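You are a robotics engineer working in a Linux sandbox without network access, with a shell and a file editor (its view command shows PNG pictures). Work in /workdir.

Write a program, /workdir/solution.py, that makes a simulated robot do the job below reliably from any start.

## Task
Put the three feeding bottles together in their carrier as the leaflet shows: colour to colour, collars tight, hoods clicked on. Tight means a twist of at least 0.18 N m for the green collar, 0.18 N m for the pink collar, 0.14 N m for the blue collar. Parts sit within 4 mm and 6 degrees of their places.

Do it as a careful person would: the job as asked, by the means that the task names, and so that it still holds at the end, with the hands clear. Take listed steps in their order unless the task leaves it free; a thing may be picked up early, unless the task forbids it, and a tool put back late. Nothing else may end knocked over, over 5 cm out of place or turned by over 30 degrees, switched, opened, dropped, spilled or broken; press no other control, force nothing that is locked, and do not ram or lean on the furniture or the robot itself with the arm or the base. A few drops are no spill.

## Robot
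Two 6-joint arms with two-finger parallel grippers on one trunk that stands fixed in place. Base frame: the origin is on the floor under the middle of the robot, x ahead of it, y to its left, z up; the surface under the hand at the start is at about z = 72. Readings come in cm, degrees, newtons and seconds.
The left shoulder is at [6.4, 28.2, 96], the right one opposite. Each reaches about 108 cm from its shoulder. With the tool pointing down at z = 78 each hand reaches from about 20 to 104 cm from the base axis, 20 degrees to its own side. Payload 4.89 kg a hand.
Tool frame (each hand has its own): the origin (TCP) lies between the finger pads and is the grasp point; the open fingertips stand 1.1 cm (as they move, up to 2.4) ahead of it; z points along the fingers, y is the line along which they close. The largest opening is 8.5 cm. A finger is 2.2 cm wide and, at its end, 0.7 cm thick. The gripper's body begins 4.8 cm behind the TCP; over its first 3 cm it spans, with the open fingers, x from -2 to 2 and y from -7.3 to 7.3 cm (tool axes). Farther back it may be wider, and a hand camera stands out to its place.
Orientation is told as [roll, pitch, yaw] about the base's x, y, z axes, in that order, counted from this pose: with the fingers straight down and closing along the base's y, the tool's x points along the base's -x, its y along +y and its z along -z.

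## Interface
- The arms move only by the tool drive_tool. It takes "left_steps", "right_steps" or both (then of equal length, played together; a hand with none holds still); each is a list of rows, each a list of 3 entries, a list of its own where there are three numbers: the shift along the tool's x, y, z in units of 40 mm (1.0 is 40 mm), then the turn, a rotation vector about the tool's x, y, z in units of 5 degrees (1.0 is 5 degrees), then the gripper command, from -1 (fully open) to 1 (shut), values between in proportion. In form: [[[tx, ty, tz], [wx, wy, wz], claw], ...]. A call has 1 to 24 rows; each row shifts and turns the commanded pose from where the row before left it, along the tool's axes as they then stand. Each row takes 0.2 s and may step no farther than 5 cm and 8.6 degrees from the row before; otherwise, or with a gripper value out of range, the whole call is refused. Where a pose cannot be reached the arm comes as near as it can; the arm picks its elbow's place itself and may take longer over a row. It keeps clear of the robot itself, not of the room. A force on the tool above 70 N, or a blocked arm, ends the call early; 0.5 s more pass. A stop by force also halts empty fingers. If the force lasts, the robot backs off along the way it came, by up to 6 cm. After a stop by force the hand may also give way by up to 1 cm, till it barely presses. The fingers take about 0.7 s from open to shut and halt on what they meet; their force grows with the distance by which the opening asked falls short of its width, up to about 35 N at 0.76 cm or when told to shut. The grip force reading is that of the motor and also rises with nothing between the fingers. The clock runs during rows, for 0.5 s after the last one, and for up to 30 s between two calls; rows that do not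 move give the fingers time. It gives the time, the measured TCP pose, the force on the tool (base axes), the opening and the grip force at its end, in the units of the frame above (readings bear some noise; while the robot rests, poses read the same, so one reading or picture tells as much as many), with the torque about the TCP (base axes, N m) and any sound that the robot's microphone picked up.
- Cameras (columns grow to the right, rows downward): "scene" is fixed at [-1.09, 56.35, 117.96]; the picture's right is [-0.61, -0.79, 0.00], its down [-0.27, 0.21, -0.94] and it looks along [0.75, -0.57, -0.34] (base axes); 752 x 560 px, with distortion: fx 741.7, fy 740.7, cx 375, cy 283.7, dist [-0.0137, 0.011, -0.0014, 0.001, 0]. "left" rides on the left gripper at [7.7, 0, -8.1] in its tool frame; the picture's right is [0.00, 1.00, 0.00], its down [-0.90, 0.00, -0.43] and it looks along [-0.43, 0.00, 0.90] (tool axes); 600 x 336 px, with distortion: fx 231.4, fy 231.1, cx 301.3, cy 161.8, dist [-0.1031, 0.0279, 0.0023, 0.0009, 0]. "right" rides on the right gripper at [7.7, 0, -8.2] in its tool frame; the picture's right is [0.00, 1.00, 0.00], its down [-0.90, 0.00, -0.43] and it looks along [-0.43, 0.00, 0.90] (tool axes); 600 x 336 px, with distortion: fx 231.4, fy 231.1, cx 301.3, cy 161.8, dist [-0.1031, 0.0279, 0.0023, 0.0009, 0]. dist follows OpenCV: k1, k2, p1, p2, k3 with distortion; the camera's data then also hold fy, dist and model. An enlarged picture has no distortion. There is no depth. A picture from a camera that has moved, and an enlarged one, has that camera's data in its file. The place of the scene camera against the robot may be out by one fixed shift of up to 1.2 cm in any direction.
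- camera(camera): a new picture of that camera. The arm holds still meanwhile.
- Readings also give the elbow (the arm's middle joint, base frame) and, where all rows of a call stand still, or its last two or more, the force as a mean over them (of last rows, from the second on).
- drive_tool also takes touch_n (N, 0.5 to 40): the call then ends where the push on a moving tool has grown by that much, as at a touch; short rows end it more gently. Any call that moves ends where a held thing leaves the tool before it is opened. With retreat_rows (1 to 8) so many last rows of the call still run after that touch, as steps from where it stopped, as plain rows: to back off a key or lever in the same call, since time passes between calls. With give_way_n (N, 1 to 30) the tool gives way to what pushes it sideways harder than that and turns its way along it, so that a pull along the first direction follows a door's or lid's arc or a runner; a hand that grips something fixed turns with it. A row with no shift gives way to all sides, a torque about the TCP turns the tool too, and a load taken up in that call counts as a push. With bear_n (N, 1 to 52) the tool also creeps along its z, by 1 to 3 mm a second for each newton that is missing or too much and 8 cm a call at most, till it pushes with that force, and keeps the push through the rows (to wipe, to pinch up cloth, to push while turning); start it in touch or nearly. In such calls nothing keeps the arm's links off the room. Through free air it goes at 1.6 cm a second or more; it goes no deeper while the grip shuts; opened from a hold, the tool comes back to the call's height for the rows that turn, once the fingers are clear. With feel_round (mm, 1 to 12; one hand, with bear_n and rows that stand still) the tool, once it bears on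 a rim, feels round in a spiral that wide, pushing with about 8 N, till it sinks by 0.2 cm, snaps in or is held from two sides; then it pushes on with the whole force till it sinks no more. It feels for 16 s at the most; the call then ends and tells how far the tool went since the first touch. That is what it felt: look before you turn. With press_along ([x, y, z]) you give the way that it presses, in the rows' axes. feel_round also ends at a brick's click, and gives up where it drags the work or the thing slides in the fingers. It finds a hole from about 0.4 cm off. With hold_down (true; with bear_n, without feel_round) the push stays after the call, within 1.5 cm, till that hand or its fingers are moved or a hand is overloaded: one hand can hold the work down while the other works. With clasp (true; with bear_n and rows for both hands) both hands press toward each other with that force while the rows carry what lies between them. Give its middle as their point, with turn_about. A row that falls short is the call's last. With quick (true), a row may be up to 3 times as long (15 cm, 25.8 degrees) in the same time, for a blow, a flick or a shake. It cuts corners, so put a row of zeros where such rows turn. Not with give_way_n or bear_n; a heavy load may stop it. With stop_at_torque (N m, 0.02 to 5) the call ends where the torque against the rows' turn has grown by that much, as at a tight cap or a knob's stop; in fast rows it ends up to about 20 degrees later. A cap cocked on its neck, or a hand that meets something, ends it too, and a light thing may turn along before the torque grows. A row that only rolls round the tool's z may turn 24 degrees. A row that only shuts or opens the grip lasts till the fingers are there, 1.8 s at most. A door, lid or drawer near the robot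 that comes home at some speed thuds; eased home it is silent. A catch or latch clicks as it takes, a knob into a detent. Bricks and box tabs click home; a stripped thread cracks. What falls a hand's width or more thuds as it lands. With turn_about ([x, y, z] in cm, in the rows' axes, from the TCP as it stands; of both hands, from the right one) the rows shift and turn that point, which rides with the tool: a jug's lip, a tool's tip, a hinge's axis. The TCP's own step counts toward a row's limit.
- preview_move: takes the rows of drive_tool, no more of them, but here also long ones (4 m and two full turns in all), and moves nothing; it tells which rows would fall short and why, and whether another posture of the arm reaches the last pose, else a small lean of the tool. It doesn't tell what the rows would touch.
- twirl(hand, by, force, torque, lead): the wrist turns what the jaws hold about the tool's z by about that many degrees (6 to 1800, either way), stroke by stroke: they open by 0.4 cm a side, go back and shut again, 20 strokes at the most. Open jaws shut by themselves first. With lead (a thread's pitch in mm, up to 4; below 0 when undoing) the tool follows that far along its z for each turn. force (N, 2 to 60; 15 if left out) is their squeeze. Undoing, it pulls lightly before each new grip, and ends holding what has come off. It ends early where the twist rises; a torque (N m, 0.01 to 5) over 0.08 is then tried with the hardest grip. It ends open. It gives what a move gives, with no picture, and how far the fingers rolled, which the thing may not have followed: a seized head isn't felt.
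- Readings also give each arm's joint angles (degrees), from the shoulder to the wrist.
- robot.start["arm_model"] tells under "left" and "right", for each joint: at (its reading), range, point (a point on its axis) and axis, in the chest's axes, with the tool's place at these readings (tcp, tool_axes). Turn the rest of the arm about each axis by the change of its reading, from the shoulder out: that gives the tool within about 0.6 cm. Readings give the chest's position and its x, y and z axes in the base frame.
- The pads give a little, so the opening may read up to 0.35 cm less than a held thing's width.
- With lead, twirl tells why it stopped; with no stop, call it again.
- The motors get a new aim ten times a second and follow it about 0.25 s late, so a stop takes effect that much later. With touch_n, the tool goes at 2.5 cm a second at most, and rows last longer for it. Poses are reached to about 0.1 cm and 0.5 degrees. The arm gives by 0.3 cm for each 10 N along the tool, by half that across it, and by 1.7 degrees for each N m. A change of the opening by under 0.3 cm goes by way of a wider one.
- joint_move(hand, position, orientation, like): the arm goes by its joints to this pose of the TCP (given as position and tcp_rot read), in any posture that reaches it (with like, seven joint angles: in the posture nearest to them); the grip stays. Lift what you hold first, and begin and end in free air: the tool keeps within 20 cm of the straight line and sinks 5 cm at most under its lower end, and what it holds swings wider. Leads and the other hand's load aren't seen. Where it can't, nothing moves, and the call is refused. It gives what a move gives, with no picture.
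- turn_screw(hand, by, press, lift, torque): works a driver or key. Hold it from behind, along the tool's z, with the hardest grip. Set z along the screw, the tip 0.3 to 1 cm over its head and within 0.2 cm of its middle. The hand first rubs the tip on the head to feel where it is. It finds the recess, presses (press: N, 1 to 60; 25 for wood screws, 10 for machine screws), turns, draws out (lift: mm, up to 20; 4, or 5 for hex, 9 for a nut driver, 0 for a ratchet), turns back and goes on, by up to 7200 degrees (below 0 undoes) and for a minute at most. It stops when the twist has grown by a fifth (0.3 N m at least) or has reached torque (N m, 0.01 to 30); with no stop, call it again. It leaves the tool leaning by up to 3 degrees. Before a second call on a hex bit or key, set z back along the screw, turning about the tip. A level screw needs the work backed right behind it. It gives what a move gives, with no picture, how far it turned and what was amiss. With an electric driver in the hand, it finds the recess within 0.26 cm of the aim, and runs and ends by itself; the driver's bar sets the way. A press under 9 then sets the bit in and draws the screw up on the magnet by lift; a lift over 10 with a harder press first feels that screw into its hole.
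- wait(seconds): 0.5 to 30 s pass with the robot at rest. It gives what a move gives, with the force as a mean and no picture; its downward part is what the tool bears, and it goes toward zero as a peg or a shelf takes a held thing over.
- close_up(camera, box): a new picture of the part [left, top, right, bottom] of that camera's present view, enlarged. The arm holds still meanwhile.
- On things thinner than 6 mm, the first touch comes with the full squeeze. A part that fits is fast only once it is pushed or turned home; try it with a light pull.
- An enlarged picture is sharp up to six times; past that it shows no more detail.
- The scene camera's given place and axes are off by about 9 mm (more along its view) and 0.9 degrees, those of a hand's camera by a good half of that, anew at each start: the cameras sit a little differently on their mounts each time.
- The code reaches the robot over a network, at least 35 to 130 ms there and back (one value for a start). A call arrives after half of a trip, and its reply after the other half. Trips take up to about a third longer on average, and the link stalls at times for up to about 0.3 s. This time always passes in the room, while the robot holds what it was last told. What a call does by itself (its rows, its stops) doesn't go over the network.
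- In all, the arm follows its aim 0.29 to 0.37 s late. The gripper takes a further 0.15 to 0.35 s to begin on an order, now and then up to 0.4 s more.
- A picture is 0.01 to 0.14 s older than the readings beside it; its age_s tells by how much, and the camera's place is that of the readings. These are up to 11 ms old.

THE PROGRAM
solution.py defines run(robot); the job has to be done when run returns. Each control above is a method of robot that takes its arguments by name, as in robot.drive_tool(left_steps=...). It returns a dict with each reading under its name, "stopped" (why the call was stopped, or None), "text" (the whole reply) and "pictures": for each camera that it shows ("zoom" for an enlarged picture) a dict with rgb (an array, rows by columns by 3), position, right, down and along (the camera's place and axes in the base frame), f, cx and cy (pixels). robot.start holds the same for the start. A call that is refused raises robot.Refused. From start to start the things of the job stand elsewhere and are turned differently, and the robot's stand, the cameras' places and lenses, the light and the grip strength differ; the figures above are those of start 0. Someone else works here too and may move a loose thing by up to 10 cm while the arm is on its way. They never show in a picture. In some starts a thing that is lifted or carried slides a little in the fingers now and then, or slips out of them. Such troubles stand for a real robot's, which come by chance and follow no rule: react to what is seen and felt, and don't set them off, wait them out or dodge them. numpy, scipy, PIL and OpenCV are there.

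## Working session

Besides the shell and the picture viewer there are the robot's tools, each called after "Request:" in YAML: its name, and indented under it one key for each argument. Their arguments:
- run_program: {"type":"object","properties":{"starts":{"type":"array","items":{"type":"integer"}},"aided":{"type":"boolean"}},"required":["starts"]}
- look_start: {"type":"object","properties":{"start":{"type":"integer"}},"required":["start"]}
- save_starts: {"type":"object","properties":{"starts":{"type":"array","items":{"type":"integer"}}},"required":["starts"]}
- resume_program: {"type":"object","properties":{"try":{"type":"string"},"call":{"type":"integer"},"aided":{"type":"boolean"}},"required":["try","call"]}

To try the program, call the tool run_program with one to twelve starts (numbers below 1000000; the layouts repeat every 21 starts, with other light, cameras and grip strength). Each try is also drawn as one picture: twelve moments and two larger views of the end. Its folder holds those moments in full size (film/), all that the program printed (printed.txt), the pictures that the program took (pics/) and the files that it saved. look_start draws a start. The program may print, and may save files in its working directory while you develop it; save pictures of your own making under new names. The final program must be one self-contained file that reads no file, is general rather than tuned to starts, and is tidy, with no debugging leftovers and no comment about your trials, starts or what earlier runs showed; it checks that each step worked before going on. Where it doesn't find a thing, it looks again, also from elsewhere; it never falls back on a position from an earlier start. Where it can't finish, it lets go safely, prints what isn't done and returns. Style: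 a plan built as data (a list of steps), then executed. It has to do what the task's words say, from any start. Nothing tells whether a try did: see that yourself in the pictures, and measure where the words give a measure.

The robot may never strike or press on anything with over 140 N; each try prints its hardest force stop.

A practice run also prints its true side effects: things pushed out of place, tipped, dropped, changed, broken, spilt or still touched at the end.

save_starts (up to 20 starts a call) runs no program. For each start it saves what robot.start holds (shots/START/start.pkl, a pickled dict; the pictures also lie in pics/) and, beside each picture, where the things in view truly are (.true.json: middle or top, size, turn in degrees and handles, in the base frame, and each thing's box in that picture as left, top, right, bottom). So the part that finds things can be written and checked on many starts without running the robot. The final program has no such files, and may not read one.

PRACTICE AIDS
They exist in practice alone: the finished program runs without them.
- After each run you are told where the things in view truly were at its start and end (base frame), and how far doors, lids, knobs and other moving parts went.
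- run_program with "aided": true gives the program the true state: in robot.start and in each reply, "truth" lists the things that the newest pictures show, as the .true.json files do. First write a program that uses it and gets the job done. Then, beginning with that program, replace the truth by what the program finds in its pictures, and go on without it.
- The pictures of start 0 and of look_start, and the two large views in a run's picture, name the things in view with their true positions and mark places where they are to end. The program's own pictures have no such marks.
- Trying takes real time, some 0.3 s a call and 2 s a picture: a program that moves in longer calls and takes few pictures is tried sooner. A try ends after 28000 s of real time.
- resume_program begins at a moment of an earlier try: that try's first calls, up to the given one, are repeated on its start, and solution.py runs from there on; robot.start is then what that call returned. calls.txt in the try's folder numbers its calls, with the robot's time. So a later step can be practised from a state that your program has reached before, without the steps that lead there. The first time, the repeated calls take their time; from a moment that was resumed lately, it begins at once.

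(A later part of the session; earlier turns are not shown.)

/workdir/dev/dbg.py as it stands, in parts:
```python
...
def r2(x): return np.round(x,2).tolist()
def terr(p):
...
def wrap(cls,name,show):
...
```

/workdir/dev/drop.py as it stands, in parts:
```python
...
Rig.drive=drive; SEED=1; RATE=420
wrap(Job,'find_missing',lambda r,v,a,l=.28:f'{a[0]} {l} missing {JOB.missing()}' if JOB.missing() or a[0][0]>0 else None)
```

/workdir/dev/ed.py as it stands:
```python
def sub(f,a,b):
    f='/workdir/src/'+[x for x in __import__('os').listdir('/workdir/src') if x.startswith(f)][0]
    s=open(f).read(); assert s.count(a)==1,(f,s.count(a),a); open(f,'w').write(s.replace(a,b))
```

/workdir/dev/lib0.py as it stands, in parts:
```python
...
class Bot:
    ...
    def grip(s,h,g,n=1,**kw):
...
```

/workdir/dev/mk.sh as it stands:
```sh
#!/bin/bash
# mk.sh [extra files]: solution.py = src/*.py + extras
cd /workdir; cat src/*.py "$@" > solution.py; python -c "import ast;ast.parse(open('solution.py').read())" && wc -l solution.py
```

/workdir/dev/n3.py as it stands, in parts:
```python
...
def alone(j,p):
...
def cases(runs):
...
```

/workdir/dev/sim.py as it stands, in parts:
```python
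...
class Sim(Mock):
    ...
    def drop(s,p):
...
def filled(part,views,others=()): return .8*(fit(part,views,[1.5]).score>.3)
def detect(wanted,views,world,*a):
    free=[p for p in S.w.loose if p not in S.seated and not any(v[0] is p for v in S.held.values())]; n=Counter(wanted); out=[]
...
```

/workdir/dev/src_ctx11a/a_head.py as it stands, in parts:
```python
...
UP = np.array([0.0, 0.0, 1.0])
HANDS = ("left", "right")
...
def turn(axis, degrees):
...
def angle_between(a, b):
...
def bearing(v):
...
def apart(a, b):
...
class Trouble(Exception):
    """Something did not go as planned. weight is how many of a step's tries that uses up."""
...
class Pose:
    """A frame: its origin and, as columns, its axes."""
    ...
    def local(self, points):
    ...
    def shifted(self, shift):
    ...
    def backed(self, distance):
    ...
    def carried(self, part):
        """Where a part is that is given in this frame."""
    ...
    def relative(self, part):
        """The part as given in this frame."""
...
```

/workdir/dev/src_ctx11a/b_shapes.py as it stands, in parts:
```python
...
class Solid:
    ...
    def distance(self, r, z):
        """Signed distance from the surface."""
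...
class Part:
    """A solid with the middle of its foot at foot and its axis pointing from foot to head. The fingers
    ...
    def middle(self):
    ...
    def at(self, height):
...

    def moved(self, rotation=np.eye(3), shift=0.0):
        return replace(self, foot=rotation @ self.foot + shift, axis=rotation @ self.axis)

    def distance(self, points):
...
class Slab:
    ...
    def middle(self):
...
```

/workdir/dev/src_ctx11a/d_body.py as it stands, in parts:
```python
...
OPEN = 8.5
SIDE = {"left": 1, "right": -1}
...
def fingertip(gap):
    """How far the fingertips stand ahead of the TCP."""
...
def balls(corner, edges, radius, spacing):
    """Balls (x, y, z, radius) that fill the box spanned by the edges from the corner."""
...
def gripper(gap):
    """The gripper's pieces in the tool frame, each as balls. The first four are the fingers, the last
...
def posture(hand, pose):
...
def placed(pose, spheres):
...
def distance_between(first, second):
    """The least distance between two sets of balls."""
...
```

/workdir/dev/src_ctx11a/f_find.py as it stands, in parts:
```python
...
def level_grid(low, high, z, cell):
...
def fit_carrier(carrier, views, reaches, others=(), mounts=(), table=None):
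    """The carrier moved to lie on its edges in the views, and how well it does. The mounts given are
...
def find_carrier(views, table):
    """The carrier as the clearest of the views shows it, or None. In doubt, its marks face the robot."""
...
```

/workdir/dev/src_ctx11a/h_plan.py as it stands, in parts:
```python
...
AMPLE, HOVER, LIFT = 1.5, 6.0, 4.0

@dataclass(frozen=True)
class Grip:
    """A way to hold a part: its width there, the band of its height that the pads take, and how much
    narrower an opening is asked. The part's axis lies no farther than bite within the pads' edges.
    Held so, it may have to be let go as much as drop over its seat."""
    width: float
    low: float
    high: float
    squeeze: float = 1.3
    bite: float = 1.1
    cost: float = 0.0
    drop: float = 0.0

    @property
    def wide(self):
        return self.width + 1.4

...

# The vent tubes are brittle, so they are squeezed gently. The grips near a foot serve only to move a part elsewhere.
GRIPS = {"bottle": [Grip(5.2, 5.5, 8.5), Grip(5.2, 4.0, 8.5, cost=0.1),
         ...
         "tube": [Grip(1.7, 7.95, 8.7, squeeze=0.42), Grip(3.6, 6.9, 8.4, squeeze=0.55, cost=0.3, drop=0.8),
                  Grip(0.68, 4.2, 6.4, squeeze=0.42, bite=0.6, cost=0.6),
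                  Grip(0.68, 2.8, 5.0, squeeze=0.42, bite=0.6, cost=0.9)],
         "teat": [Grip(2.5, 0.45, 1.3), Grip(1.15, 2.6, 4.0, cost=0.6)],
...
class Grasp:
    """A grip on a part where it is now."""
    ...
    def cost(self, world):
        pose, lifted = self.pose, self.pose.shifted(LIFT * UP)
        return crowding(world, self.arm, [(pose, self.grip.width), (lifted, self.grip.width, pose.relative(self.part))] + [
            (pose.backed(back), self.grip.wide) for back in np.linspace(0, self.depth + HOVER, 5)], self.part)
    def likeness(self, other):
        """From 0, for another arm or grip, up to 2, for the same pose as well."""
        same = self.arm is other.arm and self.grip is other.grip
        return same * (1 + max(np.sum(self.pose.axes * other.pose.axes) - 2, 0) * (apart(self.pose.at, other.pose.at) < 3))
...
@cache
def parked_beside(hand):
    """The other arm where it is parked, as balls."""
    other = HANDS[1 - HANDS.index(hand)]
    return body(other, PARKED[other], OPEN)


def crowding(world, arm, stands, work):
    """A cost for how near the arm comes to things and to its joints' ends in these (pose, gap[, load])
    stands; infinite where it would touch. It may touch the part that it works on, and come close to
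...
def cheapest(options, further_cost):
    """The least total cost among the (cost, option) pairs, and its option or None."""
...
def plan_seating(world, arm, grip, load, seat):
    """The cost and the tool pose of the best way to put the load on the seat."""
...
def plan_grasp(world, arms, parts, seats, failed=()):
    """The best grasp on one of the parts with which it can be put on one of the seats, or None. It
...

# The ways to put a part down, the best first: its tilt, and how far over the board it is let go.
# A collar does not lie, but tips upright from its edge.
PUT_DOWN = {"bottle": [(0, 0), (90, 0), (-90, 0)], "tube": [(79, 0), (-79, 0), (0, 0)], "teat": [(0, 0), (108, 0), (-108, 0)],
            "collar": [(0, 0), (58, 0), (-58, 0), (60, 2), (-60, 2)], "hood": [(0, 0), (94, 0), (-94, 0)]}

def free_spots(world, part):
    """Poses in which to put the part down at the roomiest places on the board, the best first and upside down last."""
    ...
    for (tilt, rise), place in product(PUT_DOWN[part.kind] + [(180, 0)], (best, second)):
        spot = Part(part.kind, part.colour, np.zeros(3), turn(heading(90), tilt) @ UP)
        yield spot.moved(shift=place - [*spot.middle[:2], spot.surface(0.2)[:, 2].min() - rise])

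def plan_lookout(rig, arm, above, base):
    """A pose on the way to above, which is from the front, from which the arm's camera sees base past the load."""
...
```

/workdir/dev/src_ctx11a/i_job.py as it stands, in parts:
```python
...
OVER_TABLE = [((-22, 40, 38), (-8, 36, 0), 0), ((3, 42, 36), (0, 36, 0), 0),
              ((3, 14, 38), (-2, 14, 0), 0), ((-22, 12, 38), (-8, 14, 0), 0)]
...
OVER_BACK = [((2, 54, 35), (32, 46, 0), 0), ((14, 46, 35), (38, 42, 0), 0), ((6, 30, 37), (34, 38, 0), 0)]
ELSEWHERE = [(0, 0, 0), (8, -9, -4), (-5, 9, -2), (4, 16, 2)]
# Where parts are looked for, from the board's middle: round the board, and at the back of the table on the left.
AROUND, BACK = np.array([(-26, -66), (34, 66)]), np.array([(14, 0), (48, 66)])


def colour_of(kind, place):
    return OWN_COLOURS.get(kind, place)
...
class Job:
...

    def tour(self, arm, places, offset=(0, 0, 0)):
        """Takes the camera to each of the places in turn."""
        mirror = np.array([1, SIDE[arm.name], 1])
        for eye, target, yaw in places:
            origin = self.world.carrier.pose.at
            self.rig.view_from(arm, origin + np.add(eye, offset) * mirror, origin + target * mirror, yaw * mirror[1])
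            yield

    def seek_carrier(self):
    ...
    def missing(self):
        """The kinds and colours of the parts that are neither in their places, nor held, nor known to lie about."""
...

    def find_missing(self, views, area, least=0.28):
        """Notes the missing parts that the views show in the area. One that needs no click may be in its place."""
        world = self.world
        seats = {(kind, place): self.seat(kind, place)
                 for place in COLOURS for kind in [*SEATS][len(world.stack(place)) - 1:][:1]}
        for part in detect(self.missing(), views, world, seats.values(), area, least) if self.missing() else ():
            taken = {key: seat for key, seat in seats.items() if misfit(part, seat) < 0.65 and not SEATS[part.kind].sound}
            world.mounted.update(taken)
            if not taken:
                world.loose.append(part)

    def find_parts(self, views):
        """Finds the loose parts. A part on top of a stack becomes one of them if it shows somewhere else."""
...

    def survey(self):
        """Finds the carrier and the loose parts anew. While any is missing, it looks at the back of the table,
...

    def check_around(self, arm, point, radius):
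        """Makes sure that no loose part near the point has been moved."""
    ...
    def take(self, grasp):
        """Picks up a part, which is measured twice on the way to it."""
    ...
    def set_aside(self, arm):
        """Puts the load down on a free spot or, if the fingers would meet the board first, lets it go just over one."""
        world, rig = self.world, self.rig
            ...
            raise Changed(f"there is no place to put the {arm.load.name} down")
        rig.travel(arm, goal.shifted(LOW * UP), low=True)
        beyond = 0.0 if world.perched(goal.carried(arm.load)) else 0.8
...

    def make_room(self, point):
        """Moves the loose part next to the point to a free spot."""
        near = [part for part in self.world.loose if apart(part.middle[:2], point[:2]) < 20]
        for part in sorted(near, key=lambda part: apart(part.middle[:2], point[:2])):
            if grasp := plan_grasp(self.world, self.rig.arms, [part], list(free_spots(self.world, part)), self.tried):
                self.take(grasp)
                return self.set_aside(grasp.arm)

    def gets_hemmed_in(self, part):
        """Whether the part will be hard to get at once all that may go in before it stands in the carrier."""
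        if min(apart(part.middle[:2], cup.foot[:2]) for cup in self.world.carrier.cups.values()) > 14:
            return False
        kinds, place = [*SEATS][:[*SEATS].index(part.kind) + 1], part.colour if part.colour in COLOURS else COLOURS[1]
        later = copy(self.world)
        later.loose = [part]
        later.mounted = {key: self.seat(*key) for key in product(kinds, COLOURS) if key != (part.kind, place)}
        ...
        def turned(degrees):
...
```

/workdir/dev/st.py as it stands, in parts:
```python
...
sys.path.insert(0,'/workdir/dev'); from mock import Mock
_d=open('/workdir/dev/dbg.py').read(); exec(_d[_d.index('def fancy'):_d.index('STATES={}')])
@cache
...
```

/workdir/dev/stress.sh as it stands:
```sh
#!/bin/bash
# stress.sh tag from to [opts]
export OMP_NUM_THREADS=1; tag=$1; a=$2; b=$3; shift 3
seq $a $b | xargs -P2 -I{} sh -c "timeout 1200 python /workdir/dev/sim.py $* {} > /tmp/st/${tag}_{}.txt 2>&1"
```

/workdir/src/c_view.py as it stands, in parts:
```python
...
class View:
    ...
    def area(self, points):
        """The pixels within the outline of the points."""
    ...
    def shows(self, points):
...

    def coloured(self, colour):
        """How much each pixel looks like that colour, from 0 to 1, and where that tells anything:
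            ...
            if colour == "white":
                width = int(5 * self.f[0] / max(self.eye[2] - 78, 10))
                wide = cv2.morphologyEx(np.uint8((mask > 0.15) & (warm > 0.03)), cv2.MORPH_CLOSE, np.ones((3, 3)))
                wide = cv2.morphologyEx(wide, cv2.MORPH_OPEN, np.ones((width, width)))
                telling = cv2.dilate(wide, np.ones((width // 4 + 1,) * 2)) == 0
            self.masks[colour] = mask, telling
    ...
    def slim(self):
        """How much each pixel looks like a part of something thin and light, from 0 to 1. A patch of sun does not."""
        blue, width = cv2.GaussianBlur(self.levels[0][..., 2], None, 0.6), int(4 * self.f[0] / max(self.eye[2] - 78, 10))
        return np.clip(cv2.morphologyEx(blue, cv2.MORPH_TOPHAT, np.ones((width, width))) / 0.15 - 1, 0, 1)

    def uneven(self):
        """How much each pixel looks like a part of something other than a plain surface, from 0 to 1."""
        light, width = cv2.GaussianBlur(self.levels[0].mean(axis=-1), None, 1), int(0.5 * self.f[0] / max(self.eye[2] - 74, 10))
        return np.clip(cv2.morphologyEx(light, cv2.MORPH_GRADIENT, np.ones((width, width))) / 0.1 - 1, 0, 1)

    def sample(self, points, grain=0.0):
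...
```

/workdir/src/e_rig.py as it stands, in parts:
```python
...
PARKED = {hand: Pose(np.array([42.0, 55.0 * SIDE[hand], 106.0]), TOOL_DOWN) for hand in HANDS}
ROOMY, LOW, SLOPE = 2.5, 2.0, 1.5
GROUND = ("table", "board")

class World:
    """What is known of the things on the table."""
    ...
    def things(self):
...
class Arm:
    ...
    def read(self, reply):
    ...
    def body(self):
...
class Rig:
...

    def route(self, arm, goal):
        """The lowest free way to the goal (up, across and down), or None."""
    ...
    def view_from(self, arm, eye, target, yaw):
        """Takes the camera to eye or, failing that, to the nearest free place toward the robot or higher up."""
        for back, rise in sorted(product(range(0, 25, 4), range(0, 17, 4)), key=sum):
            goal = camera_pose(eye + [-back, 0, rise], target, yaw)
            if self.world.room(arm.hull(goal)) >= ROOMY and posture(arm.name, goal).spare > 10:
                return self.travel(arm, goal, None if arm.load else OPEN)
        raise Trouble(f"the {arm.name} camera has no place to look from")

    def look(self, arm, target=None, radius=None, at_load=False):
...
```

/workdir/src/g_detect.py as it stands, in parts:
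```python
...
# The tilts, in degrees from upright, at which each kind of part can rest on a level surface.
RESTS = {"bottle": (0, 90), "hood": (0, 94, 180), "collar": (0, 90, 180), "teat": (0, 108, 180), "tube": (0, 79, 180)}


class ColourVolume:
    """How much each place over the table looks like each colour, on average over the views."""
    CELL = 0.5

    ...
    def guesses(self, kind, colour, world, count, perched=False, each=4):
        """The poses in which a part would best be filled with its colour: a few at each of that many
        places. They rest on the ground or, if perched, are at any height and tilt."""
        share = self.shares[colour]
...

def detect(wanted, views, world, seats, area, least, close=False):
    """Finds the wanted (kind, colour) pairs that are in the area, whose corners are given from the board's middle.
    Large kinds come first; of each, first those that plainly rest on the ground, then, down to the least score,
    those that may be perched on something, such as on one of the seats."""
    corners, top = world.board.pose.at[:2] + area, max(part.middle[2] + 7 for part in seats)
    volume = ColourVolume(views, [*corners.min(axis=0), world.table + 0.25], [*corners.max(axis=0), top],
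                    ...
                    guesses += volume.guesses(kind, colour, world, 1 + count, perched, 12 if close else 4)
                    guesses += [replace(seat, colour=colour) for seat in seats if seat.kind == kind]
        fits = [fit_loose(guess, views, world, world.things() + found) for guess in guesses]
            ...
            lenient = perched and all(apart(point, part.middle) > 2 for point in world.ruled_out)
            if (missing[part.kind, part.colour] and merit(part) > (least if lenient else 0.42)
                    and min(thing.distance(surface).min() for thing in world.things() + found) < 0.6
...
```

```bash
cd /workdir; cat > /tmp/e.py <<'EOF'
exec(open('/workdir/dev/ed.py').read())
# ---- detection
sub('g','''    """How much each place over the table looks like each colour, on average over the views."""''',
'''    """How much each place over the table looks like each colour, on average over the views. It takes
    close views to tell a white part from the white carrier."""''')
sub('g','''        """The poses in which a part would best be filled with its colour: a few at each of that many
        places. They rest''','''        """The poses in which a part would best be filled with its colour: so many each at count
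        places. They rest''')
sub('g','def detect(wanted, views, world, seats, area, least, close=False):','def detect(wanted, views, world, hints, area, least, close):')
sub('g','''    those that may be perched on something, such as on one of the seats."""''','''    those that may be perched on something or be as one of the hints. In close views all of these compete at once."""''')
sub('g','for part in seats)','for part in hints)')
sub('g','[replace(seat, colour=colour) for seat in seats if seat.kind == kind]','[replace(hint, colour=colour) for hint in hints if hint.kind == kind]')
# ---- looking
sub('e','''        """Takes the camera to eye or, failing that, to the nearest free place toward the robot or higher up."""''',
'''        """Takes the camera to eye or, failing that, to the nearest free place toward the robot or higher up.
        Tells whether there was one."""''')
sub('e','''                return self.travel(arm, goal, None if arm.load else OPEN)
        raise Trouble(f"the {arm.name} camera has no place to look from")''','''                self.travel(arm, goal, None if arm.load else OPEN)
                return True
        return False''')
sub('e','''            if self.world.room(arm.hull(goal)) >= ROOMY and posture(arm.name, goal).spare > 10:''',
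'''            spheres = arm.hull(goal)
            if (min(self.world.room(spheres), distance_between(spheres, parked_beside(arm.name))) >= ROOMY
                    and posture(arm.name, goal).spare > 10):''')
PB='''@cache
def parked_beside(hand):
    """The other arm where it is parked, as balls."""
    other = HANDS[1 - HANDS.index(hand)]
    return body(other, PARKED[other], OPEN)


'''
sub('h',PB,''); sub('e','class World:',PB+'class World:')
sub('i','''ELSEWHERE = [''','''# Places for a close look, given from what is looked at.
CLOSE_BY = [((-20, 1, 21), (4, -2, 0), 0), ((-10, -15, 24), (2, 3, 0), 45), ((-5, 1, 29), (5, -2, 0), 0),
            ((10, 1, 31), (8, -2, 0), 0), ((8, 19, 26), (3, -4, 0), -90), ((-10, 17, 23), (2, -4, 0), -55)]
ELSEWHERE = [''')
sub('i','''    def tour(self, arm, places, offset=(0, 0, 0)):
        """Takes the camera to each of the places in turn."""
        mirror = np.array([1, SIDE[arm.name], 1])
        for eye, target, yaw in places:
            origin = self.world.carrier.pose.at
            self.rig.view_from(arm, origin + np.add(eye, offset) * mirror, origin + target * mirror, yaw * mirror[1])
            yield
''','''    def tour(self, arm, places, offset=(0, 0, 0), origin=None):
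        """Takes the camera, in turn, to each of the places that it can get near."""
        mirror, origin = np.array([1, SIDE[arm.name], 1]), self.world.carrier.pose.at if origin is None else origin
        for eye, target, yaw in places:
            if self.rig.view_from(arm, origin + np.add(eye, offset) * mirror, origin + target * mirror, yaw * mirror[1]):
                yield
''')
sub('i','''    def find_missing(self, views, area, least=0.28):
        """Notes the missing parts that the views show in the area. One that needs no click may be in its place."""
        world = self.world
''','''    def find_missing(self, views, area, least=PLAIN, close=False, hints=()):
        """Notes the missing parts that the views show in the area, and gives the loose ones among them.
        One that needs no click may be in its place."""
        world, known = self.world, len(self.world.loose)
''')
sub('i','''detect(self.missing(), views, world, seats.values(), area, least) if self.missing() else ():''',
'''detect(self.missing(), views, world, [*seats.values(), *hints], area, least, close):''')
sub('i','''            if not taken:
                world.loose.append(part)
''','''            if not taken:
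                world.loose.append(part)
        return world.loose[known:]
''')
sub('g','''    corners, top = world.board''','''    if not (wanted and views):
        return []
    corners, top = world.board''')
sub('i','''# Where parts are looked for, from the board's middle: round the board, and at the back of the table on the left.
AROUND, BACK = np.array([(-26, -66), (34, 66)]), np.array([(14, 0), (48, 66)])
''','''# Where parts are looked for, from the board's middle: round the board, and at the back of the table on the left.
AROUND, BACK = np.array([(-26, -66), (34, 66)]), np.array([(14, 0), (48, 66)])
# The least score of a part that is plainly seen.
PLAIN = 0.28
''')
s=open('/workdir/src/i_job.py').read(); a=s.index('    def survey(self):'); b=s.index('    def check_around')
sub('i',s[a:b],'''    def look_closely(self, point, least, suspects=()):
        """Looks from several sides for the missing parts about the point, and for the suspects, which
        are loose parts that seem to be there."""
        world, arm = self.world, self.rig.arms[int(point[1] < 0)]
        views = [self.rig.look(arm, point, 9.5) for _ in self.tour(arm, CLOSE_BY, origin=point)]
        if len(views) < 3:
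            return
        world.loose = [part for part in world.loose if part not in suspects]
        self.find_missing(views, (point - world.board.pose.at)[:2] + [[-12], [12]], least, True, suspects)
        for part in suspects:
            if (part.kind, part.colour) in self.missing() and all(apart(part.middle, new.middle) > 3 for new in world.loose):
                if part.score > CERTAIN:
                    world.loose.append(part)
                else:
                    world.ruled_out.append(part.middle)

    def confirm(self, parts, least):
        for part in parts:
            self.look_closely(part.middle, least, [part])

    def survey(self):
        """Finds the carrier and the loose parts anew, and looks closely at those that have moved. While any is missing,
        it looks in the carrier and at the back of the table, then takes a fainter match, and then looks from elsewhere."""
        world = self.world
        for offset, least in zip(ELSEWHERE, (PLAIN, PLAIN, PLAIN - 0.05, PLAIN - 0.05)):
            views = [self.rig.look(arm) for arm in self.rig.arms for _ in self.tour(arm, OVER_TABLE, offset)]
            old, before = world.carrier, world.loose
            new, score = fit_carrier(old, views, (1.5, 0.8, 0.4), world.mounted.values())
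            if score < 0.35:
                new = fit_carrier(find_carrier(views, world.table) or old, views, (1.5, 0.8, 0.4))[0]
            world.carrier = new
            world.mounted = {key: new.pose.carried(old.pose.relative(part)) for key, part in world.mounted.items()}
            self.find_parts(views)
            self.confirm([part for part in world.loose if not any(map(part.matches, before))], least)
            for y in (5, -5):
                if self.missing():
                    self.look_closely(new.pose.place([-2, y, 1]), least)
            for arm in self.rig.arms:
                if self.missing():
                    far_views = [self.rig.look(arm) for _ in self.tour(arm, OVER_BACK, offset)]
                    self.confirm(self.find_missing(far_views, BACK * [1, SIDE[arm.name]]), least)
            self.confirm(self.find_missing(views, AROUND, least - 0.05), least)
            if not self.missing():
                break
        self.surveyed = self.just_surveyed = True

''')
sub('b','''    def moved(self, rotation=np.eye(3), shift=0.0):''','''    def matches(self, other):
        """Whether the other is this part, near enough in the same pose."""
        return self.name == other.name and apart(self.middle, other.middle) < 1 and angle_between(self.axis, other.axis) < 20

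    def moved(self, rotation=np.eye(3), shift=0.0):''')
sub('g','(least if lenient else 0.42)','(least if lenient else CERTAIN)')
sub('g','''

class ColourVolume:''','''
# The score from which on a part is there beyond doubt.
CERTAIN = 0.42


class ColourVolume:''')
sub('g','''"tube": (0, 79, 180)}

# The''','''"tube": (0, 79, 180)}
# The''')
# ---- pinch
sub('h','''# The vent tubes are brittle''','''@dataclass(frozen=True)
class Pinch(Grip):
    """A rough hold from any side, with the TCP at offset (in the tool's axes) from the part's middle."""
    offset: tuple = (0.0, 0.0, 0.0)

    def pose(self, part, side, lean):
        """The tool pose that closes along side, which is level, and leans by that many degrees from upright."""
        pointing = turn(side, lean) @ -UP
        axes = np.array([np.cross(side, pointing), side, pointing]).T
        return Pose(part.middle + axes @ self.offset, axes)

    def agrees(self, gap):
        return gap > 0.25


# The vent tubes are brittle''')
sub('h','''                  Grip(0.68, 4.2, 6.4, squeeze=0.42, bite=0.6, cost=0.6),
                  Grip(0.68, 2.8, 5.0, squeeze=0.42, bite=0.6, cost=0.9)],''','''                  *(Grip(0.68, low, low + 2.2, squeeze=0.42, bite=0.6, cost=1.5 - low / 4.7) for low in (4.2, 2.8, 0.3))],''')
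sub('h','''        pose, lifted = self.pose, self.pose.shifted(LIFT * UP)
        return crowding(world, self.arm, [(pose, self.grip.width), (lifted, self.grip.width, pose.relative(self.part))] + [''',
'''        pose, width = self.pose, self.grip.width
        load = None if isinstance(self.grip, Pinch) else pose.relative(self.part)
        return crowding(world, self.arm, [(pose, width), (pose.shifted(LIFT * UP), width, load)] + [''')
sub('h','same = self.arm is other.arm and self.grip is other.grip','same = self.arm is other.arm and (self.grip.low, self.grip.bite) == (other.grip.low, other.grip.bite)')
sub('h','''# The ways to put a part down''','''def plan_pinch(world, arms, part, failed):
    """The best rough grasp with which to get the part out of a tight place, or None."""
    def contacts(points, x, reach, inset):
        """Where pads whose middle is at x and whose tips are at reach would meet the points, or None."""
        between = points[(np.abs(points[:, 0] - x) < 1.1 - inset) & (np.abs(points[:, 2] - reach + 1.8) < 1.8 - inset)]
        if len(between) > 20:
            return [between[y > y.max() - 0.1].mean(axis=0) for y in (between[:, 1], -between[:, 1])]

    def cost(grasp):
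        spheres = placed(grasp.pose, np.concatenate(gripper(round(grasp.grip.wide, 1))))
        if (part.distance(spheres[:, :3]) - spheres[:, 3]).min() < 0.25:
            return np.inf
        return grasp.cost(world) + 0.3 * sum(map(grasp.likeness, failed))

    options, surface = [], part.surface(0.25)
    for side, lean in product(map(heading, range(0, 360, 15)), range(-60, 61, 15)):
        points = Pinch(0, 0, 0).pose(part, side, lean).local(surface)
        for x, reach in product((-1.6, -0.8, 0, 0.8, 1.6), (-1.2, -0.6, 0, 0.5, 1.0)):
            if ends := contacts(points, x, reach, 0.3):
                outer = contacts(points, x, reach, -0.3)
                width, y = ends[0][1] - ends[1][1] + 0.1, (outer[0][1] + outer[1][1]) / 2
                taper, skew = outer[0][1] - outer[1][1] + 0.1 - width, angle_between(ends[0] - ends[1], (0, 1, 0))
                pinch = Pinch(width + taper / 2, 0, 0, squeeze=OPEN, offset=(x, y, reach - fingertip(width)))
                unsure = 3 * taper + (skew / 25) ** 2 + np.hypot(x, reach - 1) / 4 + (lean / 60) ** 2
                options += [(unsure + apart(part.middle, PARKED[arm.name].at) / 100, Grasp(arm, part, pinch, side, lean))
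                            for arm in arms if taper < 1 and pinch.wide < OPEN and part.kind != "tube"]
    return cheapest(options, cost)[1]


# The ways to put a part down''')
s=open('/workdir/src/h_plan.py').read(); a=s.index('def free_spots'); b=s.index('        spot = Part(')
sub('h',s[a:b],'''def roomy_places(world):
    """The roomiest place on the board, and the next one away from it."""
    places = world.board.pose.place(level_grid((-9, -30), (10, 31), 0, 2).reshape(-1, 3))
    room = np.min([thing.distance(places + 2 * UP) for thing in world.things() if thing.kind not in GROUND], axis=0)
    best = places[np.argmax(room)]
    return best, places[np.argmax(room * (np.linalg.norm(places - best, axis=1) > 12))]


def free_spots(world, part):
    """Poses in which to put the part down at the roomy places, the best first and upside down last."""
    for (tilt, rise), place in product(PUT_DOWN[part.kind] + [(180, 0)], roomy_places(world)):
''')
sub('h','''def plan_lookout(''','''def plan_put_down(world, arm):
    """The tool pose that puts the load on a free spot or, where the grip does not allow that, brings it
    down at a roomy place as it is held."""
    for spot in () if isinstance(arm.grip, Pinch) else free_spots(world, arm.load):
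        if goal := plan_seating(world, arm, arm.grip, arm.load, spot)[1]:
            return goal
    load, spheres = arm.aim.carried(arm.load), hull(arm.name, arm.aim, arm.grip.width, arm.load)
    under = np.r_[load.middle[:2], (spheres[:, 2] - spheres[:, 3]).min() - 0.4]
    poses = [arm.aim.turned(turn(UP, degrees), under).shifted(place - under)
             for place, degrees in product(roomy_places(world), (0, 30, -30, 60, -60, 90, -90))]
    return min(poses, key=lambda pose: crowding(world, arm, [(pose.backed(back), arm.grip.wide) for back in (0, 5, 10)], load))


def plan_lookout(''')
s=open('/workdir/src/i_job.py').read(); a=s.index('        """Puts the load down on a free spot or'); b=s.index('        rig.travel(arm, goal.shifted(LOW * UP), low=True)')
sub('i',s[a:b],'''        """Puts the load down where there is room."""
        world, rig = self.world, self.rig
        goal = plan_put_down(world, arm)
''')
s=open('/workdir/src/i_job.py').read(); a=s.index('    def make_room'); b=s.index('    def gets_hemmed_in')
sub('i',s[a:b],'''    def make_room(self, point):
        """Draws the loose part next to the point out into the open, and moves it to a free spot."""
        world, rig = self.world, self.rig
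        near = [part for part in world.loose if apart(part.middle[:2], point[:2]) < 20]
        for part in sorted(near, key=lambda part: apart(part.middle[:2], point[:2])):
            if grasp := (plan_grasp(world, rig.arms, [part], list(free_spots(world, part)), self.tried)
                         or plan_pinch(world, rig.arms, part, self.tried)):
                arm = grasp.arm
                self.take(grasp)
                ways = [[arm.aim.shifted(step * direction) for step in range(1, 7)]
                        for direction in (0 * UP, *map(heading, range(0, 360, 30)))]
                rig.drive(arm, max(ways, key=lambda way: sum(min(rig.room(arm, [pose]), LOW - 0.3) for pose in way)), touch_n=8)
                return self.set_aside(arm)

''')
EOF
python /tmp/e.py; dev/mk.sh; awk 'length>126{print FILENAME": "FNR": "length}' src/*.py
cat > /tmp/e.py <<'EOF'
s=open('/workdir/dev/n3.py').read()
open('/workdir/dev/n5.py','w').write(s.split("if sys.argv[0].endswith('n3.py')")[0]+'''
for run,k,j,p in cases(sys.argv[1:]):
    if p.kind=='tube' or j.world.carrier.plate.distance(p.middle)>3 and p.middle[2]<77: continue
    w,seat=alone(j,p); t=time.time(); g=plan_pinch(w,j.rig.arms,p,[])
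    print(run[-4:],p.name,(p.middle-w.carrier.pose.at).round(1),'tilt',round(p.tilt),'head',round(bearing(p.axis)),'NONE' if g is None else f'w{g.grip.width:.1f} off {np.round(g.grip.offset,1)} yaw {bearing(g.side):.0f} lean {g.lean} cost {g.cost(w):.2f}',f'{time.time()-t:.0f}s',flush=True)
''')
EOF
python /tmp/e.py; export OMP_NUM_THREADS=1; time (python dev/n5.py 037_start6006 037_start6008 037_start6009 037_start6010 > /tmp/n3a.txt 2>&1 &  python dev/n5.py 037_start6011 037_start6012 037_start6017 037_start6019 > /tmp/n3b.txt 2>&1; wait); cat /tmp/n3a.txt /tmp/n3b.txt | sort -k3,3 -s
```

```text
2166 solution.py
src/c_view.py: 101: 128
src/h_plan.py: 253: 127
src/i_job.py: 323: 128
6006 green collar [-5.5  5.8  1. ] tilt 179 head 8 w5.1 off [ 0.  -0.  -2.7] yaw 90 lean -15 cost 0.00 13s
6006 pink collar [-5.  -2.7  1.1] tilt 1 head 56 w5.0 off [ 0.8 -0.  -2.1] yaw 90 lean -15 cost 0.21 17s
6006 blue collar [ -3.7 -13.7   0.9] tilt 11 head -108 w5.1 off [ 0.8 -0.  -1.6] yaw 165 lean -15 cost 0.31 7s
6010 blue collar [ -3.8 -12.9   1. ] tilt 13 head -116 w5.1 off [ 0.   0.  -1.6] yaw 150 lean -15 cost 0.39 8s
6012 blue collar [-5.2 -2.5  1. ] tilt 179 head 9 w5.1 off [ 0.  -0.  -2.7] yaw 90 lean -15 cost 0.02 10s
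6017 green collar [-8.3  1.8  0.4] tilt 179 head -165 w5.1 off [ 0.  -0.  -1.6] yaw 90 lean -15 cost 0.03 2s
6017 blue collar [-2.  -3.6  2.5] tilt 90 head -105 w2.4 off [ 1.6  0.9 -3.7] yaw 105 lean -45 cost 0.39 28s
6019 green collar [-5.4 12.1  0.9] tilt 163 head -29 w5.1 off [ 0.  -0.  -2.1] yaw 60 lean -15 cost 0.02 7s
6019 pink collar [-3.  -4.1  4.6] tilt 140 head 138 w4.7 off [ 1.6 -0.2 -2.2] yaw 90 lean -15 cost 0.14 27s
6008 green hood [-7.7  8.6  1.8] tilt 97 head -105 w6.5 off [ 0.   0.3 -1.3] yaw 120 lean -15 cost 0.01 1s
6008 pink hood [-6.1  2.4  2.5] tilt 178 head -9 w5.1 off [ 0.   0.  -1.1] yaw 90 lean -15 cost 0.00 1s
6010 pink hood [-7.4  3.8  2.3] tilt 143 head 27 w5.1 off [ 0.   0.1 -1.1] yaw 120 lean -15 cost 0.01 1s
6017 blue hood [-7.5 -4.2  3.7] tilt 111 head -172 w6.3 off [ 0.   0.4 -0.8] yaw 60 lean -15 cost 0.04 2s
6006 amber teat [-6.9 -1.9  0.6] tilt 114 head -86 w3.5 off [-0.8  0.8 -2.4] yaw 150 lean -15 cost 0.77 10s
6006 amber teat [-3.4 12.4  2. ] tilt 0 head -76 w2.5 off [ 0.   0.  -1.4] yaw 45 lean -15 cost 0.34 2s
6006 amber teat [-4.4  4.5  1.8] tilt 137 head -129 w3.3 off [ 0.   0.8 -3. ] yaw 105 lean -30 cost 0.08 17s
6008 amber teat [-5.9 -4.1  0.9] tilt 123 head -159 w3.2 off [ 0.   0.7 -3. ] yaw 90 lean 0 cost 0.09 9s
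6008 amber teat [-4.8  5.1  1.9] tilt 147 head -148 w3.6 off [-0.8  0.3 -2.9] yaw 105 lean -30 cost 0.18 14s
6009 amber teat [-6.6 -3.4  0.9] tilt 122 head -166 w3.4 off [ 0.   0.8 -2.4] yaw 75 lean 0 cost 0.26 2s
6009 amber teat [-8.2  8.8  0.6] tilt 111 head 47 w3.5 off [ 0.8 -0.8 -2.4] yaw 105 lean -15 cost 0.00 2s
6009 amber teat [-5.7 -9.2  0.9] tilt 123 head -166 w3.6 off [-0.8 -0.  -2.3] yaw 105 lean -15 cost 0.31 2s
6010 amber teat [ -4.  -12.3   2. ] tilt 0 head 45 w2.5 off [ 0.  -0.  -1.4] yaw 135 lean -15 cost 0.25 1s
6010 amber teat [-4.1  7.6  1.6] tilt 128 head 80 w3.4 off [ 0.8 -0.9 -2.4] yaw 105 lean -15 cost 0.20 28s
6011 amber teat [-6.2  0.8  0.9] tilt 102 head 48 w3.6 off [ 1.6 -0.1 -2.3] yaw 135 lean 0 cost 0.22 4s
6011 amber teat [-8.   3.9  0.5] tilt 111 head 66 w3.5 off [ 0.8 -0.9 -2.4] yaw 120 lean -15 cost 0.24 4s
6012 amber teat [-5.8 12.6  0.9] tilt 123 head 150 w3.6 off [-0.8  0.  -2.3] yaw 60 lean -15 cost 0.03 2s
6012 amber teat [-7.2  0.2  2.1] tilt 40 head -143 w2.5 off [ 0.   0.1 -1.4] yaw 120 lean -30 cost 0.11 0s
6017 amber teat [-5.6 -1.2  2. ] tilt 1 head -16 w2.5 off [ 0.   0.  -1.4] yaw 90 lean -15 cost 0.22 1s
6017 amber teat [-6.2 -6.3  1.1] tilt 135 head 155 w3.4 off [ 0.  -0.8 -2.4] yaw 105 lean -15 cost 0.09 1s
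6017 amber teat [-7.7  9.5  0.6] tilt 111 head -40 w3.6 off [ 0.8 -0.2 -2.9] yaw 45 lean -15 cost 0.01 2s
6019 amber teat [-4.3 -2.5  2.1] tilt 162 head 51 w3.6 off [ 0.8 -0.3 -3.5] yaw 105 lean -15 cost 0.02 10s
6019 amber teat [-7.5 -0.5  1.1] tilt 136 head 161 w3.6 off [-0.8 -0.1 -2.3] yaw 75 lean -15 cost 0.00 1s
real	2m15.379s
user	3m49.132s
sys	0m2.388s
```

```bash
cd /workdir; cat > /tmp/e.py <<'EOF'
exec(open('/workdir/dev/ed.py').read())
sub('c','''        light, width = cv2.GaussianBlur(self.levels[0].mean(axis=-1), None, 1), int(0.5 * self.f[0] / max(self.eye[2] - 74, 10))
        return np.clip(cv2.morphologyEx(light, cv2.MORPH_GRADIENT, np.ones((width, width))) / 0.1 - 1, 0, 1)
''','''        light = cv2.GaussianBlur(self.levels[0].mean(axis=-1), None, 1)
        return np.clip(cv2.morphologyEx(light, cv2.MORPH_GRADIENT, self.patch(0.45)) / 0.1 - 1, 0, 1)
''')
sub('c','''        blue, width = cv2.GaussianBlur(self.levels[0][..., 2], None, 0.6), int(4 * self.f[0] / max(self.eye[2] - 78, 10))
        return np.clip(cv2.morphologyEx(blue, cv2.MORPH_TOPHAT, np.ones((width, width))) / 0.15 - 1, 0, 1)
''','''        blue = cv2.GaussianBlur(self.levels[0][..., 2], None, 0.6)
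        return np.clip(cv2.morphologyEx(blue, cv2.MORPH_TOPHAT, self.patch(4)) / 0.15 - 1, 0, 1)
''')
sub('c','''                width = int(5 * self.f[0] / max(self.eye[2] - 78, 10))
''','')
sub('c','cv2.MORPH_OPEN, np.ones((width, width)))','cv2.MORPH_OPEN, self.patch(5))')
sub('c','np.ones((width // 4 + 1,) * 2))','self.patch(1.35))')
sub('c','''    def coloured(self, colour):''','''    def patch(self, width):
        """A square of pixels that is about that wide among the things on the table."""
        return np.ones((max(int(width * self.f[0] / max(self.eye[2] - 78, 10)), 1),) * 2)

    def coloured(self, colour):''')
sub('h','''    return min(poses, key=lambda pose: crowding(world, arm, [(pose.backed(back), arm.grip.wide) for back in (0, 5, 10)], load))''',
'''    return min(poses, key=lambda pose: crowding(world, arm, [(pose.backed(back), arm.grip.wide) for back in (0, 8)], load))''')
sub('i','''                arm = grasp.arm
                self.take(grasp)
                ways = [[arm.aim.shifted(step * direction) for step in range(1, 7)]
                        for direction in (0 * UP, *map(heading, range(0, 360, 30)))]
                rig.drive(arm, max(ways, key=lambda way: sum(min(rig.room(arm, [pose]), LOW - 0.3) for pose in way)), touch_n=8)
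                return self.set_aside(arm)
''','''                self.take(grasp)
                rig.draw_out(grasp.arm)
                return self.set_aside(grasp.arm)
''')
sub('e','''    def route(self, arm, goal):''','''    def draw_out(self, arm):
        """If the arm is hemmed in, takes it a little way sideways to where there is more room."""
        ways = [[arm.aim.shifted(step * direction) for step in range(1, 7)]
                for direction in (np.zeros(3), *map(heading, range(0, 360, 30)))]
        self.drive(arm, max(ways, key=lambda way: sum(min(self.room(arm, [pose]), LOW - 0.3) for pose in way)), touch_n=8)

    def route(self, arm, goal):''')
s=open('/workdir/dev/sim.py').read()
s=s.replace("def detect(wanted,views,world,*a):","def detect(wanted,views,world,hints,area,least,close):\n    if close: print('   sim: close look',len(views),[v.shows(np.array([[*(area.mean(0)+world.board.pose.at[:2]),74]])+level_grid((-5,-5),(6,6),0,2.5).reshape(-1,3)).mean().round(1).item() for v in views])")
open('/workdir/dev/sim.py','w').write(s)
s=open('/workdir/dev/drop.py').read()
s=s[:s.index("wrap(Job,'find_missing'")]
open('/workdir/dev/drop.py','w').write(s)
open('/workdir/dev/dbg.py','a').write('''wrap(Job,'find_missing',lambda r,v,a,l=.28,c=False,h=():f'{r2(a[0])} {l:.2f} views {len(v)} close {c} was {[(p.name,r2(p.middle),round(p.tilt),r2(p.score)) for p in h]} new {[(p.name,r2(p.middle),r2(p.score),terr(p)) for p in r if len(r)<4]} missing {JOB.missing()}' if JOB.missing() or 0<len(r)<4 or c else None)
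''')
EOF
python /tmp/e.py; dev/mk.sh; awk 'length>126{print FILENAME": "FNR": "length}' src/*.py; cat dev/mock.py; mkdir -p /tmp/st; time timeout 560 dev/stress.sh p 0 5 drop=0.006 any=1; tail -n 40 /tmp/st/p_*.txt | cut -c1-170
```

```text
2172 solution.py
import pickle,json,glob,numpy as np
from scipy.spatial.transform import Rotation as Rot
R0=np.diag([-1.,1,-1])
def all_truth(s):
    T={}
    for f in glob.glob(f'/workdir/shots/{s}/pics/*.true.json'):
        for t in json.load(open(f))['things']: T[(t['name'],tuple(t['centre']))]=t
    return list(T.values())
class Mock:
    def __init__(s,n):
        s.start=pickle.load(open(f'/workdir/shots/{n}/start.pkl','rb')); s.start['truth']=all_truth(n); s.r=dict(s.start); s.calls=0; s.t=0
        s.P={h:(np.array(s.r[h+'_position']),Rot.from_euler('xyz',s.r[h+'_tcp_rot'],degrees=True).as_matrix()@R0) for h in('left','right')}
    def drive_tool(s,**k):
        s.calls+=1
        for h in('left','right'):
            rows=k.get(h+'_steps') or []
            assert len(rows)<=24
            for sh,tw,g in rows:
                assert np.linalg.norm(sh)*4<=5 and (np.linalg.norm(tw)*5<=8.6 or (abs(tw[2])*5<=24 and np.hypot(*tw[:2])<1e-6)) and -1<=g<=1
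                p,R=s.P[h]; s.P[h]=(p+R@sh*4,R@Rot.from_rotvec(np.array(tw)*5,degrees=True).as_matrix()); s.r[h+'_finger_gap']=(1-g)*4.25; s.t+=0.2
            s.r[h+'_position']=s.P[h][0].tolist(); s.r[h+'_tcp_rot']=Rot.from_matrix(s.P[h][1]@R0).as_euler('xyz',degrees=True).tolist()
        s.t+=.6; s.r['time']=s.t; return dict(s.r)
    def preview_move(s,**k): return dict(text='every row is in reach')
    def camera(s,camera): return dict(pictures=s.start['pictures'])
    def close_up(s,camera,box):
        assert 0<=box[0]<box[2]<=600 and 0<=box[1]<box[3]<=336,box
        return dict(pictures={'zoom':s.start['pictures'][camera]})
==> /tmp/st/p_0.txt <==

==> /tmp/st/p_1.txt <==
   sim: put white tube at [75.2 -6.1 77.4] tilt 0
Trying to put the tube at the blue mark: the white tube has left the fingers.
   sim: close look 6 [1.0, 1.0, 1.0, 1.0, 1.0, 1.0]
The green collar is tight at 0.43 N m.
The pink collar is tight at 0.43 N m.
The blue collar is tight at 0.37 N m.
   sim: put green hood at [77.8  8.4 75.5] tilt 0
Trying to put the hood at the green mark: the green hood has left the fingers.
   sim: close look 6 [1.0, 1.0, 1.0, 1.0, 1.0, 1.0]
All three bottles are put together.
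== 1 seated 15 calls 462 t 1035 hits {} cpu 27

==> /tmp/st/p_2.txt <==
/workdir/src/e_rig.py:137: UserWarning: Gimbal lock detected. Setting third angle to zero since it is not possible to uniquely determine all angles.
  reply = self.robot.drive_tool(**steps, **options)
   sim: put amber teat at [72.7  5.8 75. ] tilt 180
Trying to put the teat at the pink mark: the amber teat has left the fingers.
   sim: close look 6 [1.0, 1.0, 1.0, 1.0, 1.0, 1.0]
Trying to put the teat at the blue mark: there is no way to bring the amber teat to its place.
   sim: set down amber teat [65.5 32.  75.4] 180
Trying to put the teat at the blue mark: there is no way to bring the amber teat to its place.
   sim: set down amber teat [65.5 32.  75.4] 180
Trying to put the teat at the blue mark: there is no way to bring the amber teat to its place.
   sim: set down amber teat [ 57.5 -24.   75.4] 180
Trying to put the teat at the blue mark: there is no way to bring the amber teat to its place.
   sim: set down amber teat [ 57.5 -24.   75.4] 180
Trying to put the teat at the blue mark: there is no way to bring the amber teat to its place.
   sim: set down amber teat [ 57.5 -24.   75.4] 180
Trying to put the teat at the blue mark: there is no way to bring the amber teat to its place.
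   sim: set down amber teat [ 57.5 -24.   75.4] 180
Trying to put the teat at the blue mark: there is no way to bring the amber teat to its place.
   sim: set down amber teat [65.5 32.  75.4] 180
Trying to put the teat at the blue mark: there is no way to bring the amber teat to its place.
   sim: set down amber teat [65.5 32.  75.4] 180
Trying to put the teat at the blue mark: there is no way to bring the amber teat to its place.
   sim: set down amber teat [65.5 32.  75.4] 180
Trying to put the teat at the blue mark: there is no way to bring the amber teat to its place.
   sim: set down amber teat [65.5 32.  75.4] 180
Trying to put the teat at the blue mark: there is no way to bring the amber teat to its place.
   sim: set down amber teat [ 57.5 -24.   75.4] 180
Trying to put the teat at the blue mark: there is no way to bring the amber teat to its place.
Not done: put the teat at the blue mark; put the collar at the green mark; put the collar at the pink mark; put the collar at the blue mark; tighten the collar at the gre
== 2 seated 8 calls 409 t 930 hits {} cpu 169
  why amber teat [ -7.  -26.    1.8] [-0.  0. -1.] c [64.  2. 74.]
     2.5 0.45 0 []
     1.15 2.6 0 []
     2.5 0.45 0 []
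     1.15 2.6 0 []

==> /tmp/st/p_3.txt <==
real	9m20.013s
user	0m0.006s
sys	0m0.003s
```

```bash
cd /workdir; pkill -f sim.py; sed -i 's/python \/workdir/python -u \/workdir/' dev/stress.sh; cat > /tmp/e.py <<'EOF'
exec(open('/workdir/dev/ed.py').read())
s=open('/workdir/src/h_plan.py').read(); a=s.index('    load, spheres = arm.aim.carried'); b=s.index('    return min(poses, key=lambda pose: crowding')
sub('h',s[a:b],'''    load = arm.aim.carried(arm.load)
    tool = arm.aim.turned(turn(arm.aim.axes[:, 1], 25 * (load.kind == "teat" and load.tilt > 168)), load.middle)
    spheres = hull(arm.name, tool, arm.grip.width, arm.load)
    under = np.r_[load.middle[:2], (spheres[:, 2] - spheres[:, 3]).min() - 0.4]
    poses = [tool.turned(turn(UP, degrees), under).shifted(place - under)
             for place, degrees in product(roomy_places(world), (0, 30, -30, 60, -60, 90, -90))]
''')
sub('h','''    down at a roomy place as it is held."""''','''    down at a roomy place as it is held. A teat is not left standing on its tip."""''')
EOF
python /tmp/e.py; export OMP_NUM_THREADS=1; (timeout 200 python -u dev/sim.py drop=0.006 any=1 0 > /tmp/st/p_0.txt 2>&1 & timeout 200 python -u dev/sim.py drop=0.006 any=1 3 > /tmp/st/p_3.txt 2>&1; wait);  tail -n 30 /tmp/st/p_[03].txt | cut -c1-170
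```

```text
==> /tmp/st/p_0.txt <==
   sim: put white tube at [64.2  5.8 74.2] tilt 79
Trying to put the tube at the green mark: the white tube has left the fingers.
   sim: close look 6 [1.0, 1.0, 1.0, 1.0, 1.0, 1.0]
Trying to put the tube at the pink mark: there is no way to bring the white tube to its place.
   sim: set down amber teat [ 59.5 -17.   75. ] 0
   sim: close look 6 [1.0, 1.0, 1.0, 1.0, 1.0, 1.0]

==> /tmp/st/p_3.txt <==
   sim: put white tube at [51.5  1.5 77.3] tilt 0
Trying to put the tube at the green mark: the white tube has left the fingers.
   sim: close look 6 [1.0, 1.0, 1.0, 1.0, 1.0, 1.0]
Trying to put the tube at the pink mark: there is no way to bring the white tube to its place.
Trying to put the tube at the pink mark: there is no way to bring the white tube to its place.
```

```bash
cd /workdir; export OMP_NUM_THREADS=1; (timeout 250 python -u dev/sim.py drop=0.006 any=1 tries=1 0 > /tmp/st/p_0.txt 2>&1 & timeout 250 python -u dev/sim.py drop=0.006 any=1 tries=1 3 > /tmp/st/p_3.txt 2>&1; wait);  tail -n 30 /tmp/st/p_[03].txt | cut -c1-230
```

```text
==> /tmp/st/p_0.txt <==
   sim: put white tube at [64.2  5.8 74.2] tilt 79
Trying to put the tube at the green mark: the white tube has left the fingers.
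Not done: put the tube at the green mark; put the tube at the pink mark; put the tube at the blue mark; put the teat at the green mark; put the teat at the pink mark; put the teat at the blue mark; put the collar at the green mark
== 0 seated 3 calls 77 t 188 hits {} cpu 9
  why white tube [-0.6 20.5  0.8] [-0.67 -0.72  0.18] c [75. -3. 74.]
     1.7 7.95 64 [(0.95, '', 'r', 80, 0), (0.95, '', 'r', -80, 180), (0.95, '', 'l', 80, 0)]
     3.6 6.9 38 [(0.78, '', 'r', 80, 0), (0.78, '', 'r', -80, 180), (0.78, '', 'l', 80, 0)]
     0.68 4.2 33 [(0.81, '', 'r', 80, 0), (0.81, '', 'r', -80, 180), (0.81, '', 'l', 80, 0)]
     0.68 2.8 24 [(0.55, '', 'l', 80, 0), (0.55, '', 'l', -80, 180), (0.49, '', 'l', 90, 0)]
     0.68 0.3 2 [(0.1, '', 'l', 80, 0), (0.1, '', 'l', -80, 180), (0.04, 'board0.0', 'l', 90, 0)]
     1.7 7.95 69 [(1.47, '', 'r', 80, 0), (1.47, '', 'r', -80, 180), (1.47, '', 'l', 80, 0)]
     3.6 6.9 54 [(1.31, '', 'r', 80, 0), (1.31, '', 'r', -80, 180), (1.31, '', 'l', 80, 0)]
     0.68 4.2 42 [(1.05, '', 'r', 80, 0), (1.05, '', 'r', -80, 180), (1.05, '', 'l', 80, 0)]
     0.68 2.8 45 [(0.8, '', 'l', 80, 0), (0.8, '', 'l', -80, 180), (0.78, '', 'l', 90, 0)]
     0.68 0.3 4 [(0.35, '', 'l', 80, 0), (0.35, '', 'l', -80, 180), (0.33, '', 'l', 90, 0)]
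  why white tube [ 2.9 39.1  2.8] [-0.  0.  1.] c [75. -3. 74.]
     1.7 7.95 243 [(3.61, '', 'r', -50, 30), (3.61, '', 'l', 60, 150), (3.61, '', 'l', 50, 270)]
     3.6 6.9 240 [(3.61, '', 'l', 60, 150), (3.61, '', 'l', 50, 270), (3.61, '', 'l', 50, 150)]
     0.68 4.2 0 []
     0.68 2.8 15 [(2.63, '', 'l', 60, 90), (2.42, '', 'l', 60, 105), (2.42, '', 'l', 60, 75)]
     0.68 0.3 45 [(0.39, '', 'l', 40, 285), (0.39, '', 'l', 40, 270), (0.39, '', 'l', 40, 255)]
     1.7 7.95 243 [(3.61, '', 'r', -50, 30), (3.61, '', 'l', 60, 150), (3.61, '', 'l', 50, 270)]
     3.6 6.9 239 [(3.61, '', 'l', 60, 150), (3.61, '', 'l', 50, 270), (3.61, '', 'l', 50, 150)]
     0.68 4.2 0 []
     0.68 2.8 15 [(2.71, '', 'l', 60, 90), (2.49, '', 'l', 60, 105), (2.49, '', 'l', 60, 75)]
     0.68 0.3 46 [(0.39, '', 'l', 40, 285), (0.39, '', 'l', 40, 270), (0.39, '', 'l', 40, 255)]

==> /tmp/st/p_3.txt <==
   sim: put white tube at [51.5  1.5 77.3] tilt 0
Trying to put the tube at the green mark: the white tube has left the fingers.
Not done: put the tube at the green mark; put the tube at the pink mark; put the tube at the blue mark; put the teat at the green mark; put the teat at the pink mark; put the teat at the blue mark; put the collar at the green mark
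== 3 seated 3 calls 79 t 195 hits {} cpu 9
  why white tube [-18.8  40.5   2.8] [-0. -0.  1.] c [ 54. -13.  74.]
     1.7 7.95 329 [(4.1, '', 'r', 60, 345), (4.1, '', 'r', 60, 330), (4.1, '', 'r', 60, 315)]
     3.6 6.9 313 [(4.1, '', 'r', 60, 345), (4.1, '', 'r', 60, 330), (4.1, '', 'r', 50, 345)]
     0.68 4.2 0 []
     0.68 2.8 19 [(2.9, '', 'l', 60, 90), (2.9, '', 'l', 60, 75), (2.9, '', 'l', 60, 60)]
     0.68 0.3 63 [(0.43, '', 'r', 40, 345), (0.43, '', 'r', 40, 330), (0.43, '', 'r', 40, 315)]
     1.7 7.95 330 [(4.1, '', 'r', 60, 345), (4.1, '', 'r', 60, 330), (4.1, '', 'r', 60, 315)]
     3.6 6.9 323 [(4.1, '', 'r', 60, 345), (4.1, '', 'r', 60, 330), (4.1, '', 'r', 50, 345)]
     0.68 4.2 0 []
     0.68 2.8 19 [(2.9, '', 'l', 60, 90), (2.9, '', 'l', 60, 75), (2.9, '', 'l', 60, 60)]
     0.68 0.3 63 [(0.43, '', 'r', 40, 345), (0.43, '', 'r', 40, 330), (0.43, '', 'r', 40, 315)]
  why white tube [-23.3  10.    2.8] [-0. -0.  1.] c [ 54. -13.  74.]
     1.7 7.95 354 [(3.73, '', 'r', 50, 0), (3.73, '', 'r', 40, 0), (3.73, '', 'r', 30, 0)]
     3.6 6.9 353 [(3.73, '', 'r', 50, 0), (3.73, '', 'r', 40, 0), (3.73, '', 'r', 30, 0)]
     0.68 4.2 0 []
     0.68 2.8 12 [(2.08, '', 'r', 60, 285), (2.08, '', 'l', 60, 285), (1.98, '', 'r', 60, 15)]
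     0.68 0.3 27 [(0.41, '', 'r', 40, 345), (0.41, '', 'r', 40, 330), (0.41, '', 'r', 40, 30)]
     1.7 7.95 365 [(3.73, '', 'r', 50, 0), (3.73, '', 'r', 40, 0), (3.73, '', 'r', 30, 0)]
     3.6 6.9 359 [(3.73, '', 'r', 50, 0), (3.73, '', 'r', 40, 0), (3.73, '', 'r', 30, 0)]
     0.68 4.2 0 []
     0.68 2.8 12 [(2.07, '', 'r', 60, 285), (2.07, '', 'l', 60, 285), (1.91, '', 'r', 60, 15)]
     0.68 0.3 31 [(0.41, '', 'r', 40, 345), (0.41, '', 'r', 40, 330), (0.41, '', 'r', 40, 30)]
```

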